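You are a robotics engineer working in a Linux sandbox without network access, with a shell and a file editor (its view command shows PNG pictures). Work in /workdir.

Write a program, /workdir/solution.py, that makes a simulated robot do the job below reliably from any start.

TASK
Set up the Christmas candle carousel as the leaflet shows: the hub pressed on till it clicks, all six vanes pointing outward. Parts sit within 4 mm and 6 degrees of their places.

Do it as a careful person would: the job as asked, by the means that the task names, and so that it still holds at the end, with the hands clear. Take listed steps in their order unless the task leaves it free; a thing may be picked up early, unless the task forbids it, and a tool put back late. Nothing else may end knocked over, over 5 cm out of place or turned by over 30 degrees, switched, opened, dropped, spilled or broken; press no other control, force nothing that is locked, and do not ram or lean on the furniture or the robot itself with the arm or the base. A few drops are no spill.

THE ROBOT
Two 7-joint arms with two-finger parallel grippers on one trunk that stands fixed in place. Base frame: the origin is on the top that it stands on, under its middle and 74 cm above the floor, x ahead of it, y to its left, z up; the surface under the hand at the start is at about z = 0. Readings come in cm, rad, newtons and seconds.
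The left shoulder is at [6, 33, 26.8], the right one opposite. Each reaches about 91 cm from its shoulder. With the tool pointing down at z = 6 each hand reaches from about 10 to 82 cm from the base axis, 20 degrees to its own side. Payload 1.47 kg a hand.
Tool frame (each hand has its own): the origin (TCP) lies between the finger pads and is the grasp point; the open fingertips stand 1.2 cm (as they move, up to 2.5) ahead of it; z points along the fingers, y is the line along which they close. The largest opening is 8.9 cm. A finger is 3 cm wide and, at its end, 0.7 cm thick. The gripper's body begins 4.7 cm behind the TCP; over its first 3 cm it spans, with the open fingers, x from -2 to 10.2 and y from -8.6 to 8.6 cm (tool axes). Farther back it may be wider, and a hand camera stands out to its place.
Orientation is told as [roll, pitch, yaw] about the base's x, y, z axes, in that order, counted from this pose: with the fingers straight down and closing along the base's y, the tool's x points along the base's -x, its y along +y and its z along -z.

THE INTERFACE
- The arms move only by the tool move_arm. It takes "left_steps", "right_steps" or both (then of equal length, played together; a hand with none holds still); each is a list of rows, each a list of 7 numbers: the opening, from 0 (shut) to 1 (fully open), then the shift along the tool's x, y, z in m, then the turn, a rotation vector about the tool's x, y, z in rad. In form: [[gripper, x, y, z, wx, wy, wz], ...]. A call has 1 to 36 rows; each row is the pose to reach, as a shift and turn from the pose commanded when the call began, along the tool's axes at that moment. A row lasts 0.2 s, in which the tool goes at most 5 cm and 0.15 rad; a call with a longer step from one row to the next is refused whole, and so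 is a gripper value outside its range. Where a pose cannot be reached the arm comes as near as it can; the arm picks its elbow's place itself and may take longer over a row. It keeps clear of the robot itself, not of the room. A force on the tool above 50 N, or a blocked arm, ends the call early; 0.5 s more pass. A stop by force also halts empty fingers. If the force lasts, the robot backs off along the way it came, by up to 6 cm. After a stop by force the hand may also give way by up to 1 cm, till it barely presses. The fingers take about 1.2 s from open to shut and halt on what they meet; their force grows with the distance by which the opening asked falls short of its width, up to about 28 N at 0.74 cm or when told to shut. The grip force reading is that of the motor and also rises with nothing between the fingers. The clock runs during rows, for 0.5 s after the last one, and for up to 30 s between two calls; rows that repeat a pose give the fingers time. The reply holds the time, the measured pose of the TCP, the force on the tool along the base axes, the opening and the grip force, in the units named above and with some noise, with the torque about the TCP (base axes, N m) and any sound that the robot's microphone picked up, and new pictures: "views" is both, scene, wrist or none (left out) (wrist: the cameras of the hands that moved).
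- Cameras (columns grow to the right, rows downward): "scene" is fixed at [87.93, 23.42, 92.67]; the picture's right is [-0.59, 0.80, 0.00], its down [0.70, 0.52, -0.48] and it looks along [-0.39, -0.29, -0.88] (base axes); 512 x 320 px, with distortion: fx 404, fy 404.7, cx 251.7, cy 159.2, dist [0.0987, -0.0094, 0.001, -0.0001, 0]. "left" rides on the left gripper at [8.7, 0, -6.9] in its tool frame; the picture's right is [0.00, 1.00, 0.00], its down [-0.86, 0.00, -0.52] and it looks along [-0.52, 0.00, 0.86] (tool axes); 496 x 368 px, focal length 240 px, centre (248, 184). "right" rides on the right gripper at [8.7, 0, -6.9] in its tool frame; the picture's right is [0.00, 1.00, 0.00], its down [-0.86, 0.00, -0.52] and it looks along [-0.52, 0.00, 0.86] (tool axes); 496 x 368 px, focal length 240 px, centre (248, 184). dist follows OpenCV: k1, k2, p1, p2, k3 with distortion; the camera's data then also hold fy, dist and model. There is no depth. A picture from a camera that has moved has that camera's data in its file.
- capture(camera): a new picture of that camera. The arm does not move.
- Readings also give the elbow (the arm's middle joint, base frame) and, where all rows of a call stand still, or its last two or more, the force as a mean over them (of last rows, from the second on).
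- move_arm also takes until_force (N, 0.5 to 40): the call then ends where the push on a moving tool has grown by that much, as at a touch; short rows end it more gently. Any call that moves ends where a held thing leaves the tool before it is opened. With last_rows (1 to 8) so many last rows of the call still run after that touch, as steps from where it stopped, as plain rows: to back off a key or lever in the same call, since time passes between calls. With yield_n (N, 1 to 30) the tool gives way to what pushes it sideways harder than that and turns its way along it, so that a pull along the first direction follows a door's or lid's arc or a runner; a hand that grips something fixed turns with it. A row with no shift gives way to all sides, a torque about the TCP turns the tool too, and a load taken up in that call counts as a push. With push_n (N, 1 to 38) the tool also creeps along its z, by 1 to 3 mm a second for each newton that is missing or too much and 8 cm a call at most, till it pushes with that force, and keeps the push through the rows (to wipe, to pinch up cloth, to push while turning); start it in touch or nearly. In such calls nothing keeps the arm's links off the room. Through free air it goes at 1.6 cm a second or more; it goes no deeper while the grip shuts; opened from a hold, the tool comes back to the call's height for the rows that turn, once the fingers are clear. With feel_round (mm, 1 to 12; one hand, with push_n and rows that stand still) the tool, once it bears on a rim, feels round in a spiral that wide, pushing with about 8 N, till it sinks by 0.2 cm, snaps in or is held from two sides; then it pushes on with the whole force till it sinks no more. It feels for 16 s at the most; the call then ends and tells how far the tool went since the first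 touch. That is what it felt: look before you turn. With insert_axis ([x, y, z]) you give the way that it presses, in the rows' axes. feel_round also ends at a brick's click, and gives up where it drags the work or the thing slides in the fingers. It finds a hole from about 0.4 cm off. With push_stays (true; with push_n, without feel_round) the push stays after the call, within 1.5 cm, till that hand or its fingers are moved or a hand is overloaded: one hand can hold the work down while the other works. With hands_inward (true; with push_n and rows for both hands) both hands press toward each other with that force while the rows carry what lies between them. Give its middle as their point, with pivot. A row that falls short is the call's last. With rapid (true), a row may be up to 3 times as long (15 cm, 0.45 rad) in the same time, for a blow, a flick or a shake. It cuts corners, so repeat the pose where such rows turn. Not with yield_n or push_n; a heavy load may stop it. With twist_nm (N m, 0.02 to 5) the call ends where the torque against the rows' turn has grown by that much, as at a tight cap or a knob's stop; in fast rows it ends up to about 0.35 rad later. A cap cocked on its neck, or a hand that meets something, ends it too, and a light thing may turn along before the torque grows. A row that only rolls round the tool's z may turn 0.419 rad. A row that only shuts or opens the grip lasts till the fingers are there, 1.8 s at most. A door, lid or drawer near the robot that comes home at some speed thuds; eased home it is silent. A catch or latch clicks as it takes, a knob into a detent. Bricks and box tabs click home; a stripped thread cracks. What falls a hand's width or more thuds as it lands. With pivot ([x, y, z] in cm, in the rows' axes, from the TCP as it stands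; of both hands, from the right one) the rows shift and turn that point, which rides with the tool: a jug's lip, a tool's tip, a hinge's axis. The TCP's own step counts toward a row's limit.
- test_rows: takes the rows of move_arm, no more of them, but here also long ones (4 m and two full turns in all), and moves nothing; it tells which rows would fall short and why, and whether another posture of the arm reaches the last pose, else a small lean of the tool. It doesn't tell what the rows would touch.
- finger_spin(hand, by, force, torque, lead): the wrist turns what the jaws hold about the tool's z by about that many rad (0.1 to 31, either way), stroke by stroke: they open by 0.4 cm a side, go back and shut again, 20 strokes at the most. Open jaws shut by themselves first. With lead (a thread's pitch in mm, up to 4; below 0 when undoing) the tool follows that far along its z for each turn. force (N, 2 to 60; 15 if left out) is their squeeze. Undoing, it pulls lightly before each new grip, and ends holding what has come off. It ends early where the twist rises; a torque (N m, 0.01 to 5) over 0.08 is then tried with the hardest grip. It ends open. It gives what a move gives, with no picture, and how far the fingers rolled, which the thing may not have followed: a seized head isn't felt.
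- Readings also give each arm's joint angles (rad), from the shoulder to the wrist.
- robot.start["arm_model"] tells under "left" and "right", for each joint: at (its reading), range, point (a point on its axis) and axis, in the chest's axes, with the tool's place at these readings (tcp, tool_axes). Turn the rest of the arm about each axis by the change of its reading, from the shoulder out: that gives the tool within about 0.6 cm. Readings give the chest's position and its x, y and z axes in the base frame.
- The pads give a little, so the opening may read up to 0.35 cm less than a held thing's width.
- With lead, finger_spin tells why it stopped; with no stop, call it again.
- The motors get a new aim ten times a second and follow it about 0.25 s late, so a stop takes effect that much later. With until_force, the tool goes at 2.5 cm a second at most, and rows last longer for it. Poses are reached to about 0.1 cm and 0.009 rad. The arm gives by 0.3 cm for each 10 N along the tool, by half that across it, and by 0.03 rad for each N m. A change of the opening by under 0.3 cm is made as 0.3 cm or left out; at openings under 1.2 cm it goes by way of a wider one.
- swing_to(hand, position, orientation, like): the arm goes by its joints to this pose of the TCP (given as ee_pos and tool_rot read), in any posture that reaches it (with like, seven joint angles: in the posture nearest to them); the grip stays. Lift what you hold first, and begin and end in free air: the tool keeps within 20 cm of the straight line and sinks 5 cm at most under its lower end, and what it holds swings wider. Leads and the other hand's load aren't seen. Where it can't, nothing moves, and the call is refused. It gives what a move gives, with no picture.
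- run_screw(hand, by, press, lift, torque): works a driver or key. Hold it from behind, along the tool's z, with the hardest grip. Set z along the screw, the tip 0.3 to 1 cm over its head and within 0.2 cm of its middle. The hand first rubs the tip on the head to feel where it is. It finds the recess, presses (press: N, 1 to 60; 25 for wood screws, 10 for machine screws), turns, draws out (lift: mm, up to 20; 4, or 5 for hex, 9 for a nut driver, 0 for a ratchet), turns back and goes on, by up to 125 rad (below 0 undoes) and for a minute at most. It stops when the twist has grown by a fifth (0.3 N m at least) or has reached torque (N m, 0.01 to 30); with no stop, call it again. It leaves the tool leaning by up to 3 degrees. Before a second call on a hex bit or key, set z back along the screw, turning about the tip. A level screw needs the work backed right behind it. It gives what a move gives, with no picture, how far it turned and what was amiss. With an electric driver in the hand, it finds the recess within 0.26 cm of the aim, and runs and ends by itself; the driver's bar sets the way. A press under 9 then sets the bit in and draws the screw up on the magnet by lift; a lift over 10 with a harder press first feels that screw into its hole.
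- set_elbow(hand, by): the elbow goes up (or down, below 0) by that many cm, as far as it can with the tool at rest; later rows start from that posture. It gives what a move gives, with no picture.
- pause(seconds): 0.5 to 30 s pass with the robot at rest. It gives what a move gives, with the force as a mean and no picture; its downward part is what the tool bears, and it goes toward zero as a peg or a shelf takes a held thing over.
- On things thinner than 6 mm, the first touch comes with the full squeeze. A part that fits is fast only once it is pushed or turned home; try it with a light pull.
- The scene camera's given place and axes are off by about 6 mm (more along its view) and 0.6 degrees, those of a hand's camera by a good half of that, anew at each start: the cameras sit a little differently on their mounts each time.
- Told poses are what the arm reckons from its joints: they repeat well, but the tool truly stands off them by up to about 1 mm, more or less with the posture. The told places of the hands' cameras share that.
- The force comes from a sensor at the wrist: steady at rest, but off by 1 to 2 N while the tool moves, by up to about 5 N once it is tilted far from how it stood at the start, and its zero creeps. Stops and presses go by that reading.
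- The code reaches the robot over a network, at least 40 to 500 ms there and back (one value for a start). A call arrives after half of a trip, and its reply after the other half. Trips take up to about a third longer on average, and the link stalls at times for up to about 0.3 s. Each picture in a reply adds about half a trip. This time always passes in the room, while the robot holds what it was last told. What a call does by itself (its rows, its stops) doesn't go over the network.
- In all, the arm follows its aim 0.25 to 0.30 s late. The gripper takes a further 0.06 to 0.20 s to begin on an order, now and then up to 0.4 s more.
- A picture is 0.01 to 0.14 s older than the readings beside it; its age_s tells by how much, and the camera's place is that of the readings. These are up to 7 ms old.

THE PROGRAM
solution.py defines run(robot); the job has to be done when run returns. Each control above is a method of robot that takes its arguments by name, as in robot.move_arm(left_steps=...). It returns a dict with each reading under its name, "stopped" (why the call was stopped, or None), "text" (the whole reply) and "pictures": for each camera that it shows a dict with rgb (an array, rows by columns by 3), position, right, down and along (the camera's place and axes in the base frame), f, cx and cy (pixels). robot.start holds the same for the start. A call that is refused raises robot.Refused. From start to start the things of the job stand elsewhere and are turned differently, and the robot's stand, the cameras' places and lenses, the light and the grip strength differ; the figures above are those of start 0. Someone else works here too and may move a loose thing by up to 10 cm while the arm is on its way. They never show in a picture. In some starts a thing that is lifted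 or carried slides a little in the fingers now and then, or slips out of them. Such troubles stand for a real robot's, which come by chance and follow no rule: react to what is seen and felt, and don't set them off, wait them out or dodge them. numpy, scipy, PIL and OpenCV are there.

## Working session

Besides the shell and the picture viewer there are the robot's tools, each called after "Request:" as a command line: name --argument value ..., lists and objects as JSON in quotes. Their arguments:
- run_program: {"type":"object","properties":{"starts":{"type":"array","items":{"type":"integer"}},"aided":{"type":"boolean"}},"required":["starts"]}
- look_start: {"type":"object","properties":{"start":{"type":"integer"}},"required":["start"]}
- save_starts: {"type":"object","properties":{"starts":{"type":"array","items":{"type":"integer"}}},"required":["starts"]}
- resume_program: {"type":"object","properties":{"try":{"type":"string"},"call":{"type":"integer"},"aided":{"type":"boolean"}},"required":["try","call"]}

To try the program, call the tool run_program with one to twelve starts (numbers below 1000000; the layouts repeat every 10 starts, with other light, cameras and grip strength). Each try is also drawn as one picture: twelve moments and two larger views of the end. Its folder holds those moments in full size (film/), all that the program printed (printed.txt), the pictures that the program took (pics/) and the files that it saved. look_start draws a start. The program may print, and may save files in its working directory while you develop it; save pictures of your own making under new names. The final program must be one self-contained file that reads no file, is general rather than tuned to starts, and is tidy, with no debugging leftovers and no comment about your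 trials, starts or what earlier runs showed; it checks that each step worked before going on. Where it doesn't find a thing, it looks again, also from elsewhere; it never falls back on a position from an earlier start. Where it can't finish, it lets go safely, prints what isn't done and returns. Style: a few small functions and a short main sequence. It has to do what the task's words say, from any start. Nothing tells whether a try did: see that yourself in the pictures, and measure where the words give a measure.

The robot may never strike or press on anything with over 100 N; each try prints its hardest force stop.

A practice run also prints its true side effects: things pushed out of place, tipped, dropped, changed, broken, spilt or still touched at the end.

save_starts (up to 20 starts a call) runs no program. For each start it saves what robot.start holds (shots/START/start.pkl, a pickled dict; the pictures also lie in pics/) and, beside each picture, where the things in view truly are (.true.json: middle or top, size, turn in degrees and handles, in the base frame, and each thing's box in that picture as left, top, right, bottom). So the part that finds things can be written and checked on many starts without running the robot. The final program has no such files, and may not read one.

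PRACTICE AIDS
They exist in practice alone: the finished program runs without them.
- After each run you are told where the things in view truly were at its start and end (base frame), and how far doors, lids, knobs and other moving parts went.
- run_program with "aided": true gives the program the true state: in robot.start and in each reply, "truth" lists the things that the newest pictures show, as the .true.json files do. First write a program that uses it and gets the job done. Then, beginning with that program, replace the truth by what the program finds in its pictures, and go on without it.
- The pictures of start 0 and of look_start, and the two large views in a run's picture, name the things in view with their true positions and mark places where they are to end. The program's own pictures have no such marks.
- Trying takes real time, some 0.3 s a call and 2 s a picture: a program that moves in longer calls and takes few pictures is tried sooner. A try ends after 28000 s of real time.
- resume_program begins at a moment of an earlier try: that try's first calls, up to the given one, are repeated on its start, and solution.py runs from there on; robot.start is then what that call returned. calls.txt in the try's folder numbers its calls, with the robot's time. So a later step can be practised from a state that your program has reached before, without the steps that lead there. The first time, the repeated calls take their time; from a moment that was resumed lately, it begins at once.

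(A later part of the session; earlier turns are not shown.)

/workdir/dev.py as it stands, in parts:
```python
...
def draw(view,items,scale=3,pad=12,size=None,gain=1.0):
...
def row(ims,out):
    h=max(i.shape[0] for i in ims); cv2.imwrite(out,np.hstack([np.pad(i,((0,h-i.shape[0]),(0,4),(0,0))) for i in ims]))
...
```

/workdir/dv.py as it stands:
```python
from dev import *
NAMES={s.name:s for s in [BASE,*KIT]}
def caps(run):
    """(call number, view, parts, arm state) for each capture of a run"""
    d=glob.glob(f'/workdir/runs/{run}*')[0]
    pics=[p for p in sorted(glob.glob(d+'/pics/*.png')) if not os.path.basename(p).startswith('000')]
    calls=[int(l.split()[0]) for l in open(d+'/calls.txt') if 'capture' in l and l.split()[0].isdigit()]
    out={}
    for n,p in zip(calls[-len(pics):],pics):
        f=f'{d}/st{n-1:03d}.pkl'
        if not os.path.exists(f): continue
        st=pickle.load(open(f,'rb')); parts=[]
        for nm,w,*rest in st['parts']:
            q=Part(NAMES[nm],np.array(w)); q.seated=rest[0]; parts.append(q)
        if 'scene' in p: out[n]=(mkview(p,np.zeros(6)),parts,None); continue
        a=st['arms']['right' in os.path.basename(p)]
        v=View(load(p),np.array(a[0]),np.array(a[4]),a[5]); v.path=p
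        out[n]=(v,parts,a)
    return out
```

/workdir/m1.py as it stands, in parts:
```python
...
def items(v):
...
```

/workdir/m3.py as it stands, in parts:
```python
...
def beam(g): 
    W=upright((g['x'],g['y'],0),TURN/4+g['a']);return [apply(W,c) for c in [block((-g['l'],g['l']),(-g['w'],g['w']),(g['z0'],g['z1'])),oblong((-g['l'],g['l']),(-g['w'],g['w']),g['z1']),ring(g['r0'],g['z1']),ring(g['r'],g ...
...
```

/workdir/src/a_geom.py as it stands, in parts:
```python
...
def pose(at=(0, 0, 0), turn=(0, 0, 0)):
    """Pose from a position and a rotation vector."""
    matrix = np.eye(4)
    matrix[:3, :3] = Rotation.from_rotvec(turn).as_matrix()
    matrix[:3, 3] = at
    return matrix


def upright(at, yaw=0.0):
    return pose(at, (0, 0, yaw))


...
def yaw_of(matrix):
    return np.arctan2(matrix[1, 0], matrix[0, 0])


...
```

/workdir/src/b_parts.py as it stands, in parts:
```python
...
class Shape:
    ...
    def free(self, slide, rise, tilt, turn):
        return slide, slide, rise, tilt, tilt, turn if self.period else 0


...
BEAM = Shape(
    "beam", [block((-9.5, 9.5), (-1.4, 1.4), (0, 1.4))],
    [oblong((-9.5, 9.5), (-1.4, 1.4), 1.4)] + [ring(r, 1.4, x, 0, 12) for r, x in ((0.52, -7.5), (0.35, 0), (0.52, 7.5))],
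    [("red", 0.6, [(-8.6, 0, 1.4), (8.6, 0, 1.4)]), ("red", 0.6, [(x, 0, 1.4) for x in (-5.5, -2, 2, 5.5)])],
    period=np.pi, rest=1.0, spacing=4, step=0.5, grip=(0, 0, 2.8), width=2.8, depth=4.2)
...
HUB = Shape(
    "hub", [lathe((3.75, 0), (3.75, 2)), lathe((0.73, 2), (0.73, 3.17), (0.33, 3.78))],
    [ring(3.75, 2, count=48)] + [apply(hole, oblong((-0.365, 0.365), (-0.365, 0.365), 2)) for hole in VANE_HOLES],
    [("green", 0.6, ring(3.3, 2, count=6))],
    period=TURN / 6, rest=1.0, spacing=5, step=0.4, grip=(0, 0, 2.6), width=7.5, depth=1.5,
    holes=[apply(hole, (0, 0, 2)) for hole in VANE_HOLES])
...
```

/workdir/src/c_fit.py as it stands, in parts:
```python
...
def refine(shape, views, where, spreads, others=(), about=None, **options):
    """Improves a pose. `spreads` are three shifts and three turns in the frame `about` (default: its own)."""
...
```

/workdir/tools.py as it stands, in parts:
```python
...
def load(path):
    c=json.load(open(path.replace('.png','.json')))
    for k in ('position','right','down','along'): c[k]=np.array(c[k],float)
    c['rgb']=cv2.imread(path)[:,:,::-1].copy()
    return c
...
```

```bash
cd /workdir; for s in 0 1 2; do echo == $s; grep -v "F\[-\?0\.[0-9], -\?0\.[0-9], -\?0\.[0-9]\] g[0-9.]* el\[[^]]*\] j7 [-0-9.]* $" runs/011_start$s/printed.txt | cut -c1-215 | head -100 | grep -E "calib|until_force': 10|leant|moved$|release|fit (turntable|hub)|missed|met " | head -60; done
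```

```text
== 0
calib left [ 0.02  0.36 -0.12  0.34 -0.02 -0.17] [ 46.79 -13.51   1.  ] yaw-0.0 tilt[-0.  -0.1]
calib right [ 0.04 -0.05 -0.24 -0.08 -0.09  0.02] [ 46.79 -13.55   1.  ] yaw0.0 tilt[-0.  0.]
  #30 fit turntable [39.38 21.69  1.3 ] yaw-179.9 tilt[0. 0.] moved[-0.06 -0.03  0.  ] [0.  0.  0.2] share 0.91 TRUE-est [-0.08  0.01  0.  ] yaw90.0 tilt0
  #40 fit turntable [ 46.79 -13.62   8.28] yaw-180.0 tilt[0.3 0.4] moved[-0.   -0.05 -0.03] [0.  0.  0.1] share 0.73 TRUE-est [-0.03 -0.05  0.12] yaw90.0 tilt0
   #45 t123 l {'until_force': 10} [46.83, -13.62, 18.16] F[-1.2, 1.7, 6.9] g0.61 el[17.52, 16.6, 48.9] j7 0.775 
  release #45 at [ 46.83 -13.54   3.13] yaw-180.0 tilt[-0.  -0.1]
  #48 fit turntable [ 46.82 -13.51   3.16] yaw179.8 tilt[-0.1 -0.1] moved[ 0.02 -0.04  0.03] [-0.   0.1 -0.2] share 0.72 TRUE-est [0.   0.02 0.04] yaw90.0 tilt0
  #61 fit turntable [ 46.82 -13.53   3.15] yaw180.0 tilt[-0.2 -0.3] moved[-0.    0.02 -0.01] [-0.2  0.1  0.2] share 0.80 TRUE-est [0.01 0.07 0.05] yaw90.0 tilt0
   #66 t169 l {'until_force': 10} [42.63, -13.63, 9.25] F[-1.4, -0.2, 6.8] g2.4 el[17.18, 19.1, 50.6] j7 -1.662 
  release #66 at [ 43.18 -13.62   5.43] yaw-0.2 tilt[-0.5 -0.2]
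  #81 fit turntable [ 46.77 -13.54   3.15] yaw-179.6 tilt[-0.2 -0.1] moved[ 0.05  0.01 -0.01] [ 0.2 -0.   0.4] share 0.82 TRUE-est [0.06 0.05 0.06] yaw90.0 tilt0
   #85 t216 r {'until_force': 10} [51.0, -13.52, 9.18] F[-0.2, 0.1, 1.0] g2.4 el[22.69, -23.81, 49.6] j7 0.185 stopped in row 19 (right hand): touch
  release #85 at [ 50.45 -13.53   5.41] yaw-179.8 tilt[ 0.2 -0.2]
   #105 t256 r {'until_force': 10} [46.82, -20.98, 15.39] F[-1.4, -0.1, 5.4] g1.76 el[9.89, -32.4, 56.29] j7 1.88 
  release #105 at [ 46.85 -20.98   3.07] yaw89.6 tilt[ 0.1 -0.1]
   #122 t292 r {'until_force': 10} [46.84, -6.04, 15.59] F[-2.1, -0.6, 8.6] g1.76 el[13.7, -27.29, 54.99] j7 -1.0 
  release #122 at [46.8  -6.04  3.23] yaw-90.0 tilt[0.  0.2]
   #142 t343 l {'until_force': 10} [46.72, -13.51, 18.96] F[-0.1, 0.2, 5.3] g2.8 el[19.4, 18.8, 49.19] j7 -0.686 
  release #142 at [ 46.76 -13.48  16.22] yaw90.4 tilt[-0.2 -0.1]
   #160 t390 r {'until_force': 10} [53.71, -20.07, 9.15] F[-2.1, -0.7, 4.4] g1.41 el[21.19, -26.62, 51.6] j7 0.122 
  release #160 at [ 53.29 -20.1    2.95] yaw-179.8 tilt[0.1 0.2]
   #178 t432 l {'until_force': 10} [39.86, -20.03, 9.24] F[0.8, -0.5, 4.0] g1.41 el[17.2, 15.19, 47.89] j7 -1.895 
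  release #178 at [ 40.27 -20.05   3.02] yaw-0.1 tilt[-0.1  0.1]
the candle has moved
   #204 t494 r {'until_force': 10} [53.76, -7.06, 9.2] F[-2.1, -1.3, 5.7] g1.41 el[24.1, -25.61, 49.2] j7 0.45 
  release #204 at [53.33 -7.03  2.99] yaw180.0 tilt[ 0.2 -0.3]
   #224 t539 l {'until_force': 10} [39.86, -7.01, 9.22] F[0.8, -0.9, 0.4] g1.41 el[9.32, 18.8, 52.7] j7 -2.283 stopped in row 26 (left hand): touch
  release #224 at [40.28 -7.04  3.01] yaw-0.5 tilt[-0.2  0.3]
  #229 fit hub [52.86 22.46  1.  ] yaw150.4 tilt[0. 0.] moved[-0.05 -0.    0.  ] [0.  0.  0.4] share 0.07
the hub has moved
  #233 fit hub [58.64 19.06  1.  ] yaw154.3 tilt[0. 0.] moved[-0.02 -0.03  0.  ] [ 0.  0. -0.] share 0.72
  #243 fit hub [46.86 -7.62 23.39] yaw91.9 tilt[-0.5 -0.6] moved[-0.02 -0.02 -0.03] [-0.2 -0.2  2.3] share 0.53
  release #247 at [ 47.05 -13.87  15.44] yaw89.6 tilt[-0.4  0.5]
  #250 fit hub [ 47.01 -13.85  15.43] yaw89.9 tilt[-0.5  0.6] moved[ 0.02  0.04 -0.  ] [-0.1  0.1  0.3] share 0.14
  #260 fit hub [ 47.11 -13.97  15.43] yaw61.9 tilt[-0.5  0.5] moved[-0.06 -0.14  0.  ] [ 0.1 -0.1 -0. ] share 0.27
== 1
calib left [ 0.16 -0.17  0.16  0.04  0.28 -0.22] [ 51.9  -13.47   1.  ] yaw0.1 tilt[-0.1 -0. ]
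calib right [ 0.08  0.63 -0.1  -0.1  -0.43  0.06] [ 51.89 -13.46   1.  ] yaw-0.2 tilt[-0.1  0. ]
  #30 fit turntable [44.45 21.77  1.3 ] yaw-179.8 tilt[0. 0.] moved[-0.06 -0.06  0.  ] [ 0.   0.  -0.1] share 0.88 TRUE-est [-0.15 -0.07  0.  ] yaw90.0 tilt0
  #40 fit turntable [ 51.96 -13.48   8.36] yaw179.7 tilt[-0.3  0.5] moved[ 0.01 -0.05 -0.03] [ 0.1 -0.  -0.2] share 0.72 TRUE-est [-0.22 -0.1   0.04] yaw89.0 tilt1
   #45 t112 l {'until_force': 10} [51.97, -13.52, 18.18] F[-1.2, 1.5, 7.1] g0.6 el[22.8, 17.69, 46.01] j7 0.84 
  release #45 at [ 52.04 -13.55   3.15] yaw-179.8 tilt[-0.3  0.4]
  #48 fit turntable [ 51.95 -13.49   3.17] yaw-179.7 tilt[-0.4  0.2] moved[ 0.09 -0.05  0.01] [-0.2  0.1  0.1] share 0.77 TRUE-est [-0.09 -0.03  0.03] yaw90.0 tilt0
  #61 fit turntable [ 51.87 -13.55   3.16] yaw-179.7 tilt[-0.4 -0.1] moved[ 0.08  0.06 -0.01] [-0.2 -0.   0. ] share 0.79 TRUE-est [-0.02  0.07  0.04] yaw90.0 tilt0
   #66 t150 l {'until_force': 10} [47.73, -13.57, 10.0] F[-0.4, -0.5, 0.4] g2.39 el[22.3, 21.18, 48.69] j7 -1.648 stopped in row 14 (left hand): touch
   #71 t157 l {'until_force': 10} [47.87, -13.66, 10.15] F[-0.8, -0.7, 1.1] g2.39 el[22.39, 21.09, 48.61] j7 -1.658 stopped in row 13 (left hand): touch
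   #76 t164 l {'until_force': 10} [47.61, -13.62, 10.1] F[-0.1, -0.6, 1.6] g2.39 el[22.19, 21.1, 48.8] j7 -1.649 stopped in row 13 (left hand): touch
   #81 t172 l {'until_force': 10} [47.76, -13.62, 10.14] F[-1.7, -0.7, 1.7] g2.39 el[22.2, 21.01, 48.71] j7 -1.648 stopped in row 14 (left hand): touch
   #86 t180 l {'until_force': 10} [47.72, -13.74, 9.36] F[-3.9, 2.1, 8.8] g2.39 el[22.48, 20.81, 48.42] j7 -1.635 
  release #86 at [ 48.24 -13.75   5.5 ] yaw0.5 tilt[-0.5  0.1]
  #103 fit turntable [ 51.93 -13.48   3.14] yaw-177.0 tilt[-0.3  0.1] moved[-0.06 -0.07 -0.02] [ 0.2 -0.  -0.3] share 0.74 TRUE-est [-0.08 -0.04  0.06] yaw93.0 tilt0
   #107 t223 r {'until_force': 10} [55.99, -13.35, 9.23] F[-0.5, -0.3, 7.2] g2.39 el[25.91, -22.5, 46.3] j7 0.131 
  release #107 at [ 55.54 -13.28   5.34] yaw-177.3 tilt[-0.4 -0.2]
   #127 t257 r {'until_force': 10} [51.91, -20.97, 15.52] F[0.0, 0.0, 0.5] g1.77 el[13.61, -29.49, 55.39] j7 1.784 stopped in row 24 (right hand): touch
  release #127 at [ 51.94 -20.99   3.2 ] yaw89.7 tilt[0.3 0.1]
   #147 t291 r {'until_force': 10} [51.92, -5.91, 15.39] F[-2.3, -1.1, 6.8] g1.77 el[17.31, -25.7, 53.39] j7 -1.052 
  release #147 at [51.87 -5.99  3.1 ] yaw-90.3 tilt[0.3 0.3]
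   #166 t335 l {'until_force': 10} [51.87, -13.5, 19.03] F[-0.2, -0.4, 5.9] g2.81 el[24.4, 19.12, 45.69] j7 -0.661 
  release #166 at [ 51.91 -13.51  16.26] yaw89.9 tilt[-0. -0.]
   #187 t378 r {'until_force': 10} [58.79, -20.01, 9.15] F[-1.4, -0.6, 4.2] g1.4 el[24.79, -26.3, 48.89] j7 0.127 
  release #187 at [ 58.4  -19.98   2.93] yaw179.9 tilt[-0.1  0.3]
   #208 t418 l {'until_force': 10} [44.98, -20.07, 9.25] F[-1.7, 1.8, 5.2] g1.4 el[22.8, 16.6, 45.01] j7 -1.827 
  release #208 at [ 45.39 -20.11   3.06] yaw0.1 tilt[-0.1  0.2]
   #227 t458 r {'until_force': 10} [58.83, -6.97, 9.24] F[-2.1, -1.4, 5.0] g1.4 el[27.19, -24.5, 45.9] j7 0.417 
  release #227 at [58.41 -6.89  3.  ] yaw179.9 tilt[0.2 0.1]
   #246 t496 l {'until_force': 10} [44.97, -7.03, 9.14] F[-2.3, 1.8, 5.5] g1.4 el[19.1, 23.5, 51.81] j7 -1.969 
  release #246 at [45.4  -7.08  2.98] yaw-0.2 tilt[-0.1  0.4]
  #251 fit hub [57.95 22.55  1.  ] yaw150.1 tilt[0. 0.] moved[-0.08 -0.03  0.  ] [ 0.   0.  -0.2] share 0.74
  #258 fit hub [52.01 -7.59 23.48] yaw90.2 tilt[0.  0.1] moved[ 0.01 -0.06 -0.04] [-0.1  0.2 -0. ] share 0.65
  release #264 at [ 52.12 -13.87  15.4 ] yaw89.7 tilt[-0.6  0.6]
  #267 fit hub [ 52.12 -13.85  15.44] yaw89.9 tilt[-0.6  0.7] moved[0.02 0.01 0.04] [0.  0.1 0.2] share 0.18
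  #280 fit hub [ 52.17 -13.87  15.44] yaw61.9 tilt[-0.5  0.7] moved[ 0.   -0.05 -0.  ] [ 0.1  0.  -0. ] share 0.31
== 2
calib left [-0.19  0.36 -0.08  0.26 -0.13 -0.08] [ 46.79 -13.52   1.  ] yaw-0.2 tilt[-0.1 -0. ]
calib right [ 0.43 -0.4  -0.07  0.13  0.11  0.16] [ 46.86 -13.5    1.  ] yaw-0.0 tilt[-0.  0.]
  #30 fit turntable [39.31 21.68  1.3 ] yaw179.9 tilt[0. 0.] moved[ 0.08 -0.02  0.  ] [ 0.   0.  -0.2] share 0.91 TRUE-est [-0.01  0.02  0.  ] yaw90.0 tilt0
  #40 fit turntable [ 46.98 -13.52   8.09] yaw-179.8 tilt[-0.3  0.2] moved[-0.04 -0.02 -0.01] [-0.1  0.1 -0. ] share 0.81 TRUE-est [-0.04 -0.01  0.01] yaw90.0 tilt0
   #45 t116 l {'until_force': 10} [46.8, -13.54, 18.18] F[-1.1, 1.5, 8.4] g0.6 el[17.5, 16.7, 48.9] j7 0.778 
  release #45 at [ 46.8  -13.49   3.17] yaw-179.8 tilt[ 0.1 -0.2]
  #48 fit turntable [ 46.82 -13.49   3.16] yaw-179.7 tilt[-0.1 -0. ] moved[-0.02 -0.   -0.01] [0.2 0.2 0.1] share 0.87 TRUE-est [-0.   -0.01  0.04] yaw90.0 tilt0
  #61 fit turntable [ 46.83 -13.48   3.14] yaw-179.6 tilt[ 0.2 -0.1] moved[-0.01 -0.01 -0.01] [-0.1 -0.3 -0.9] share 0.80 TRUE-est [-0.06 -0.01  0.06] yaw90.0 tilt0
   #66 t158 l {'until_force': 10} [42.74, -13.62, 9.3] F[-2.3, 2.4, 9.1] g2.4 el[16.92, 18.99, 50.68] j7 -1.676 
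  release #66 at [ 43.28 -13.59   5.52] yaw0.3 tilt[-0.2  0. ]
  #83 fit turntable [ 46.85 -13.5    3.13] yaw-177.8 tilt[ 0.2 -0. ] moved[-0.02  0.03 -0.01] [0.1 0.  0.9] share 0.77 TRUE-est [-0.08  0.01  0.07] yaw92.0 tilt0
   #88 t206 r {'until_force': 10} [51.09, -13.34, 9.15] F[-0.4, -0.9, 8.9] g2.4 el[22.62, -23.19, 49.5] j7 0.159 
  release #88 at [ 50.58 -13.37   5.36] yaw-177.9 tilt[-0.2 -0.1]
   #107 t242 r {'until_force': 10} [46.93, -21.04, 15.37] F[-2.1, -0.3, 7.6] g1.76 el[10.0, -32.31, 56.3] j7 1.869 
  release #107 at [ 46.9  -20.97   3.11] yaw89.8 tilt[ 0.1 -0.2]
   #126 t278 r {'until_force': 10} [46.79, -5.96, 15.44] F[-2.0, -1.2, 7.6] g1.76 el[13.6, -27.31, 55.0] j7 -0.995 
  release #126 at [46.82 -5.99  3.16] yaw-90.2 tilt[0.2 0.1]
   #147 t328 l {'until_force': 10} [46.83, -13.57, 19.37] F[-0.6, 1.3, 8.2] g2.81 el[19.51, 18.6, 49.1] j7 -0.698 
  release #147 at [ 46.83 -13.63  16.37] yaw89.8 tilt[-0.1  0.1]
   #168 t375 r {'until_force': 10} [53.71, -19.98, 9.14] F[-3.5, 0.1, 6.9] g1.4 el[21.12, -26.4, 51.6] j7 0.129 
  release #168 at [ 53.32 -20.01   2.91] yaw179.6 tilt[0.1 0. ]
   #189 t419 l {'until_force': 10} [39.96, -20.06, 9.11] F[-1.6, 2.2, 5.2] g1.4 el[17.82, 15.39, 47.71] j7 -1.868 
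  release #189 at [ 40.39 -20.06   2.94] yaw0.1 tilt[-0.1 -0.1]
   #211 t466 r {'until_force': 10} [53.88, -6.9, 9.19] F[-2.1, -1.4, 6.3] g1.4 el[24.12, -25.11, 49.1] j7 0.443 
  release #211 at [53.44 -7.01  3.  ] yaw180.0 tilt[0.2 0.2]
   #232 t509 l {'until_force': 10} [40.0, -7.06, 9.24] F[-2.3, 2.6, 8.0] g1.36 el[14.3, 22.21, 53.29] j7 -2.012 
  release #232 at [40.38 -7.03  3.03] yaw-0.3 tilt[ 0.2 -0.2]
  #237 fit hub [52.8 22.5  1. ] yaw149.7 tilt[0. 0.] moved[ 0.07 -0.01  0.  ] [ 0.   0.  -0.2] share 0.80
  #247 fit hub [46.84 -7.86 23.61] yaw90.1 tilt[-0.6 -0.3] moved[-0.02  0.    0.02] [-0.1  0.1  0.3] share 0.59
  release #253 at [ 47.04 -14.03  15.6 ] yaw90.0 tilt[-0.9  0.9]
  #256 fit hub [ 47.1  -14.    15.61] yaw90.4 tilt[-0.8  0.9] moved[ 0.03 -0.05  0.01] [0.  0.  0.4] share 0.11
  #267 fit hub [ 47.21 -14.07  15.61] yaw69.5 tilt[-0.7  0.8] moved[-0.03 -0.13 -0.  ] [ 0.1 -0.   0.1] share 0.24
```

View /workdir/runs/011_start0/film.png

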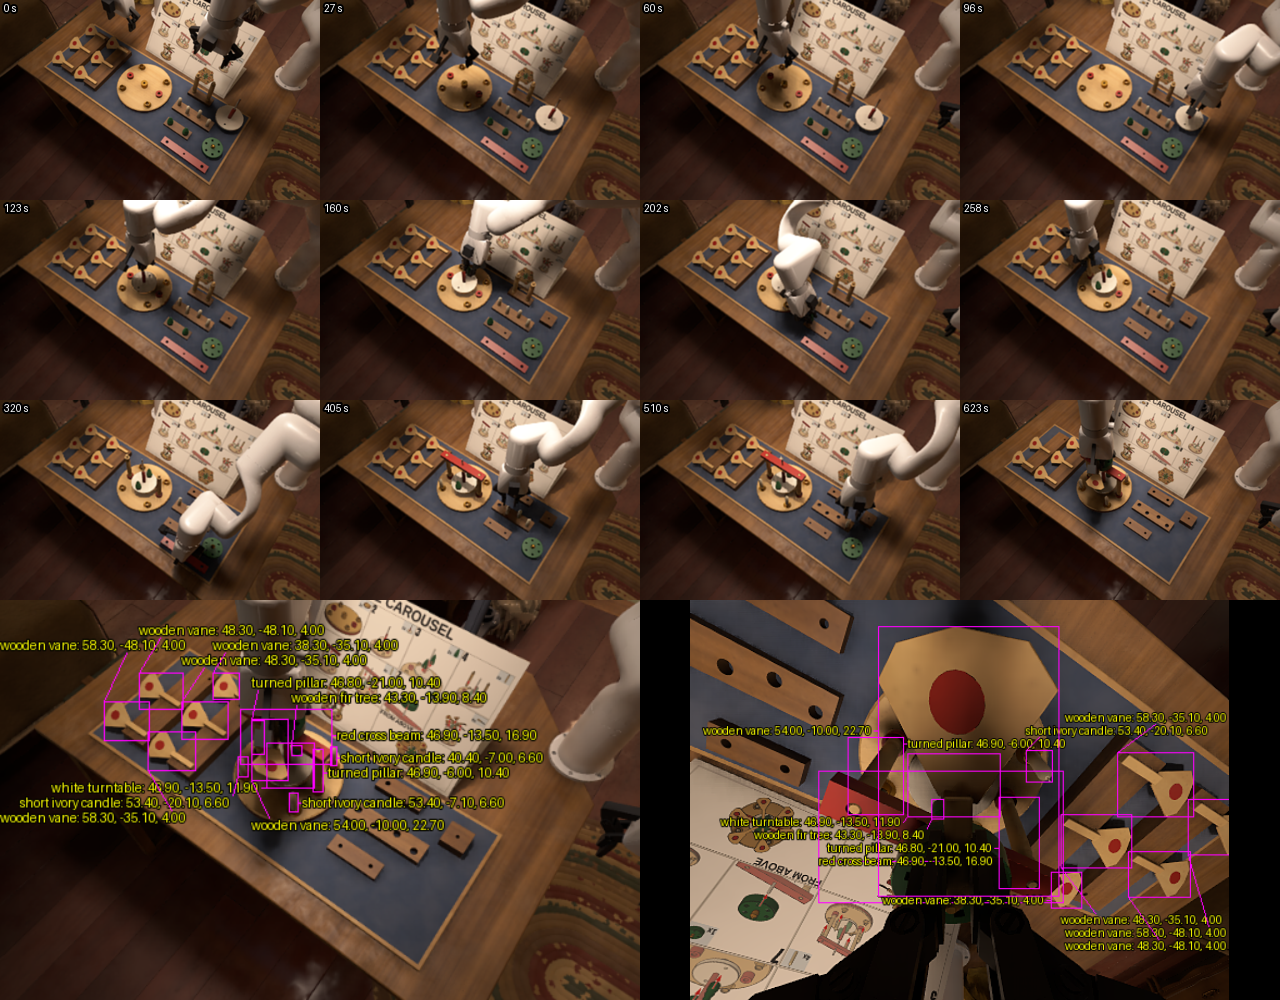

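```bash
cd /workdir && python3 - <<'E'
from dv import *
ims=[]
for s,n,m,k in((0,250,243,260),(1,267,258,280),(2,256,247,267)):
    C=caps(f'011_start{s}')
    v,parts,a=C[n];hub=[p for p in parts if p.shape is HUB][0];beam=[p for p in parts if p.shape is BEAM][0]
    best=max((refine(HUB,[v],upright((*beam.pose[:2,3],z),yaw_of(hub.pose)),HUB.free(.2,.3,.02,.05)) for z in np.arange(17.8,19.5,.3)),key=lambda r:r[1])
    print(best[0][:3,3],np.degrees(best[0][:2,2]),np.degrees(yaw_of(best[0])),best[1],beam.pose[:3,3])
    if s<2: ims.append(draw(v,[(HUB,best[0])],scale=4,pad=25,size=(560,600),gain=1.8))
    if s==0: ims.append(draw(C[k][0],[(HUB,best[0])],scale=4,pad=45,size=(560,600),gain=1.8))
row(ims,'v/a.png')
E
grep -n -B3 -A8 "candle has moved" runs/011_start0/printed.txt | cut -c1-200;  grep -n -A14 "PICK #49" runs/011_start1/printed.txt | cut -c1-200
```

```text
[ 46.862 -13.594  18.992] [ 0.092 -0.832] 86.72195470279817 0.5999032893867038 [ 46.819 -13.541  16.211]
[ 51.966 -13.585  19.046] [0.054 0.421] 89.6437841748877 0.695133815777392 [ 51.949 -13.544  16.244]
[ 46.867 -13.583  19.038] [-0.013  0.636] 90.35873995171065 0.7085935250607331 [ 46.833 -13.753  16.325]
68-  #181 fit candle [ 40.28 -20.03   3.02] yaw-0.1 tilt[-0.2  0.1] moved[ 0.01  0.02 -0.  ] [-0.  -0.1 -0. ] share 0.64 TRUE-est [ 0.03  0.02 -0.02] yaw60.0 tilt0
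69-PICK #181 candle left [45.24 17.77  1.  ] yaw-120.0 tilt[0. 0.]
70-  #184 fit candle [45.53 17.63  1.  ] yaw-120.0 tilt[0. 0.] moved[-0.03  0.32  0.  ] [ 0.  0. -0.] share 0.33 TRUE-est [ 0.97 -1.13  0.  ] yaw90.0 tilt0
71:the candle has moved
72-PICK #187 candle right [45.3  11.96  1.  ] yaw120.0 tilt[0. 0.]
73-  #189 fit candle [45.28 11.98  1.  ] yaw120.0 tilt[0. 0.] moved[0.02 0.01 0.  ] [ 0.  0. -0.] share 0.67 TRUE-est [0.02 0.02 0.  ] yaw90.0 tilt0
74-   #191 t468 r {'until_force': 6} [45.46, 11.66, 7.24] F[-0.1, 0.0, 0.1] g2.96 el[21.09, -19.51, 48.6] j7 1.677 
75-  #199 fit base [ 46.8  -13.56   1.  ] yaw-0.1 tilt[-0.  0.] moved[-0.03 -0.05  0.  ] [0. 0. 0.] share 0.67
76-  #199 fit candle [53.33 -7.04  7.66] yaw180.0 tilt[0.3 0. ] moved[ 0.01 -0.   -0.01] [-0.1 -0.  -0. ] share 0.75 TRUE-est [0.05 0.04 0.04] yaw150.0 tilt1
77-   #204 t494 r {'until_force': 10} [53.76, -7.06, 9.2] F[-2.1, -1.3, 5.7] g1.41 el[24.1, -25.61, 49.2] j7 0.45 
78-  release #204 at [53.33 -7.03  2.99] yaw180.0 tilt[ 0.2 -0.3]
79-  #207 fit candle [53.32 -7.05  3.  ] yaw180.0 tilt[ 0.2 -0.3] moved[0.01 0.02 0.01] [-0.  0.  0.] share 0.57 TRUE-est [ 0.07 -0.03 -0.  ] yaw150.0 tilt0
```

View /workdir/v/a.png

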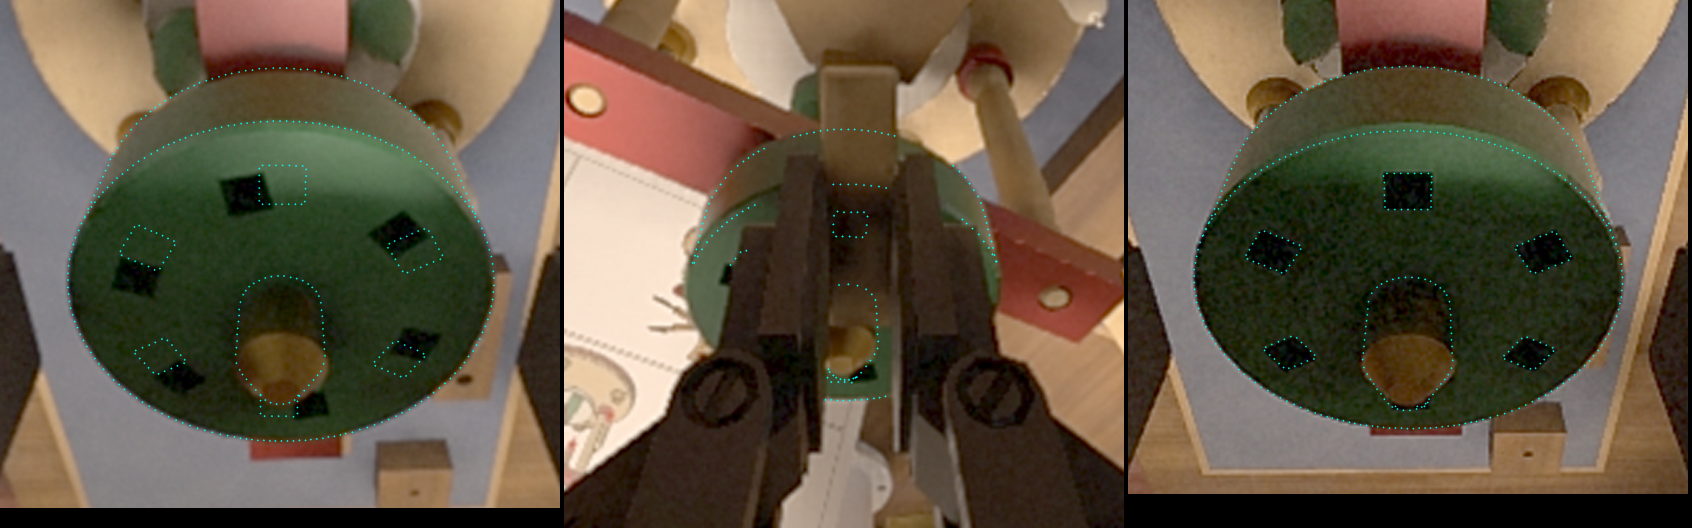

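```bash
cd /workdir && cat >> dv.py <<'E'
def log(run):
    f=open(glob.glob(f'/workdir/runs/{run}*/log.pkl')[0],'rb');L={}
    while True:
        try: n,name,kw,r=pickle.load(f); L[n]=(name,kw,r)
        except EOFError: return L
E
python3 - <<'E'
from dv import *
for s in range(3):
    L=log(f'011_start{s}')
    print([(n,t['yaw']) for n,(nm,kw,r) in L.items() if nm=='capture' and n>40 for t in (r['truth']['things'] if isinstance(r['truth'],dict) else r['truth']) if 'turntable' in t['name']])
L=log('011_start1')
for n in range(60,90):
    nm,kw,r=L[n]
    if nm=='move_arm': print(n,len(kw['left_steps']),r['left_ee_pos'],r['left_tool_rot'],r['left_contact_force'],r['left_wrist_torque'])
print(L[264][2]['text'])
print([k for k in L[264][2]])
E
grep -E "#(5[0-9]|6[0-9]|89|9[0-1]) " runs/011_start1/printed.txt | cut -c1-220
```

```text
[(48, 90.0), (50, 90.0), (61, 90.0), (69, 90.0), (73, 90.0), (81, 90.0), (88, 90.0), (90, 90.0), (100, 90.0), (108, 90.0), (110, 90.0), (120, 90.0), (125, 90.0), (128, 90.0), (138, 90.0), (145, 90.0), (148, 90.0), (158, 90.0), (163, 90.0), (166, 90.0), (173, 90.0), (181, 90.0), (184, 90.0), (186, 90.0), (189, 90.0), (199, 90.0), (207, 90.0), (210, 90.0), (219, 90.0), (227, 90.0), (229, 90.0), (231, 90.0), (233, 90.0), (243, 90.0), (250, 96.0), (253, 96.0), (260, 96.0)]
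[(48, 90.0), (50, 90.0), (61, 90.0), (89, 93.0), (93, 93.0), (103, 93.0), (110, 92.0), (112, 92.0), (122, 92.0), (130, 92.0), (132, 92.0), (142, 92.0), (150, 92.0), (153, 92.0), (160, 92.0), (169, 92.0), (172, 92.0), (182, 92.0), (190, 92.0), (193, 92.0), (203, 92.0), (211, 92.0), (215, 92.0), (222, 92.0), (230, 92.0), (233, 92.0), (241, 92.0), (249, 92.0), (251, 92.0), (258, 92.0), (267, 92.0), (270, 92.0), (280, 92.0)]
[(48, 90.0), (50, 90.0), (61, 90.0), (69, 92.0), (73, 92.0), (83, 92.0), (91, 92.0), (93, 92.0), (102, 92.0), (110, 92.0), (112, 92.0), (121, 92.0), (129, 92.0), (132, 92.0), (142, 92.0), (150, 92.0), (153, 92.0), (163, 92.0), (171, 92.0), (174, 92.0), (184, 92.0), (192, 92.0), (196, 92.0), (206, 92.0), (214, 92.0), (217, 92.0), (227, 92.0), (235, 92.0), (237, 92.0), (247, 92.0), (256, 93.0), (259, 93.0), (267, 93.0)]
60 26 [47.84, -13.42, 13.07] [-0.007, -0.387, 0.006] [-0.6, -0.5, 0.5] [0.08, -0.04, 0.04]
62 3 [47.82, -13.55, 10.55] [0.009, -0.391, 0.0] [-0.5, -0.2, 0.7] [0.04, -0.02, 0.02]
63 2 [47.77, -13.64, 10.54] [0.009, -0.391, 0.009] [-0.5, -0.4, 0.5] [0.07, -0.03, 0.04]
64 2 [47.78, -13.54, 10.61] [0.009, -0.391, 0.0] [-0.1, -0.6, 0.2] [0.1, -0.01, 0.05]
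65 2 [47.76, -13.61, 10.5] [0.009, -0.391, 0.0] [-0.4, -0.5, 0.5] [0.08, 0.0, 0.04]
66 18 [47.73, -13.57, 10.0] [-0.009, -0.391, 0.009] [-0.4, -0.5, 0.4] [0.07, -0.02, 0.03]
67 2 [47.87, -13.6, 10.54] [0.011, -0.393, 0.009] [-0.4, -0.4, 0.7] [0.07, -0.01, 0.03]
68 2 [47.92, -13.49, 10.54] [0.005, -0.386, 0.004] [-0.5, -0.4, 0.4] [0.06, -0.03, 0.03]
69 2 [47.96, -13.65, 10.54] [0.01, -0.393, 0.0] [-0.7, -0.8, 0.4] [0.1, -0.06, 0.04]
70 2 [47.88, -13.58, 10.52] [0.005, -0.386, 0.004] [-0.8, -0.3, 0.6] [0.05, -0.07, 0.02]
71 18 [47.87, -13.66, 10.15] [0.001, -0.391, 0.004] [-0.8, -0.7, 1.1] [0.09, -0.03, 0.05]
72 2 [47.73, -13.48, 10.53] [0.009, -0.389, 0.005] [-0.4, -0.8, 0.9] [0.11, 0.0, 0.04]
73 2 [47.69, -13.55, 10.56] [0.007, -0.391, 0.007] [-0.6, -0.4, 0.4] [0.07, -0.04, 0.03]
74 2 [47.67, -13.72, 10.56] [0.007, -0.391, 0.007] [-0.8, -0.4, 0.4] [0.07, -0.07, 0.03]
75 2 [47.66, -13.5, 10.52] [0.0, -0.396, 0.0] [-0.5, -0.5, 0.6] [0.09, -0.02, 0.03]
76 18 [47.61, -13.62, 10.1] [0.005, -0.396, -0.002] [-0.1, -0.6, 1.6] [0.06, -0.07, 0.02]
77 2 [47.76, -13.35, 10.49] [0.006, -0.384, 0.007] [-0.5, -0.4, 0.4] [0.07, -0.04, 0.03]
78 2 [47.76, -13.52, 10.61] [0.006, -0.384, 0.007] [-0.5, -0.1, 0.4] [0.02, -0.03, 0.0]
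79 2 [47.83, -13.52, 10.5] [0.005, -0.396, 0.007] [-0.7, -0.5, 0.5] [0.08, -0.06, 0.03]
80 2 [47.82, -13.43, 10.63] [0.005, -0.384, 0.007] [-0.5, -0.2, 0.3] [0.03, -0.04, 0.02]
81 20 [47.76, -13.62, 10.14] [0.009, -0.396, 0.005] [-1.7, -0.7, 1.7] [0.06, -0.04, 0.03]
82 2 [47.79, -13.57, 10.51] [0.002, -0.389, -0.002] [-0.5, -0.3, 0.3] [0.04, -0.04, 0.01]
83 2 [47.82, -13.71, 10.51] [0.002, -0.389, 0.007] [-0.6, -0.2, 0.3] [0.03, -0.05, 0.01]
84 2 [47.85, -13.69, 10.59] [0.014, -0.389, 0.002] [-0.3, -0.4, 0.3] [0.06, -0.02, 0.03]
85 2 [47.75, -13.67, 10.57] [0.002, -0.389, 0.007] [-0.6, -0.4, 0.3] [0.06, -0.06, 0.03]
86 19 [47.72, -13.74, 9.36] [0.002, -0.393, 0.009] [-3.9, 2.1, 8.8] [0.21, -0.03, 0.09]
87 2 [47.7, -13.73, 9.35] [0.002, -0.393, 0.009] [-0.6, -0.5, 0.7] [0.08, -0.03, 0.03]
88 7 [47.74, -13.65, 14.81] [0.002, -0.393, 0.009] [-0.5, -0.6, 0.5] [0.08, -0.03, 0.04]
time: 532.1
left_ee_pos: [52.04, -13.86, 18.04]
left_tool_rot: [-0.009, 0.007, 1.566]
left_contact_force: [-3.1, 2.0, 22.4]
left_mean force: [-1.71, 0.99, 14.95]
left_wrist_torque: [0.17, 0.24, 0.02]
left_finger_gap: 7.52
left_grip_force: 24.1
left_joint angles: [0.651, 0.709, 0.227, 1.185, -0.157, 1.251, -0.703]
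left_elbow: [23.5, 18.1, 45.71]
right_ee_pos: [43.98, -42.96, 30.0]
right_tool_rot: [0.003, 0.005, -3.138]
right_contact_force: [-0.2, -0.2, -0.1]
right_mean force: [-0.11, -0.25, -0.2]
right_wrist_torque: [0.0, -0.02, 0.03]
right_finger_gap: 2.97
right_grip_force: 0.0
right_joint angles: [-0.01, -0.304, -0.213, 2.14, -0.068, 1.295, -0.199]
right_elbow: [2.09, -34.1, 56.32]
left joints allow a turn about the tool's z of: [2.618, -4.014]
chest position: [-0.01, -0.02, 26.81]
chest axes: [[1.0, 0.0, 0.0004], [0.0, 1.0, -0.0001], [-0.0004, 0.0001, 1.0]]
heard: snap
['stopped', 'text', 'time', 'left_ee_pos', 'left_tool_rot', 'left_contact_force', 'left_mean force', 'left_wrist_torque', 'left_finger_gap', 'left_grip_force', 'left_joint angles', 'left_elbow', 'right_ee_pos', 'right_tool_rot', 'right_contact_force', 'right_mean force', 'right_wrist_torque', 'right_finger_gap', 'right_grip_force', 'right_joint angles', 'right_elbow', "left joints allow a turn about the tool's z of", 'chest position', 'chest axes', 'heard', 'truth']
  #50 fit tree [58.83 11.57  1.4 ] yaw-90.0 tilt[0. 0.] moved[-0.02 -0.12  0.  ] [0. 0. 0.] share 0.82 TRUE-est [-0.03 -0.07  0.  ] yaw90.0 tilt0
   #52 t124 l {'until_force': 6} [58.82, 12.1, 5.3] F[0.4, -0.4, -0.1] g4.0 el[24.19, 27.3, 49.69] j7 1.374 
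  #61 fit turntable [ 51.87 -13.55   3.16] yaw-179.7 tilt[-0.4 -0.1] moved[ 0.08  0.06 -0.01] [-0.2 -0.   0. ] share 0.79 TRUE-est [-0.02  0.07  0.04] yaw90.0 tilt0
  #61 fit tree [ 48.34 -13.46   9.2 ] yaw0.1 tilt[-0.2  0.6] moved[-0.02 -0.02 -0.02] [-0.2  0.  -0.1] share 0.58 TRUE-est [-0.03  0.03 -0.  ] yaw-180.0 tilt1
   #66 t150 l {'until_force': 10} [47.73, -13.57, 10.0] F[-0.4, -0.5, 0.4] g2.39 el[22.3, 21.18, 48.69] j7 -1.648 stopped in row 14 (left hand): touch
  #89 fit tree [ 48.26 -13.71   5.52] yaw0.5 tilt[-0.4  0.1] moved[0.02 0.03 0.02] [0.  0.1 0. ] share 0.76 TRUE-est [-0.04  0.01 -0.02] yaw-179.0 tilt0
PICK #91 tree right [58.95  4.54  1.4 ] yaw90.0 tilt[0. 0.]
```

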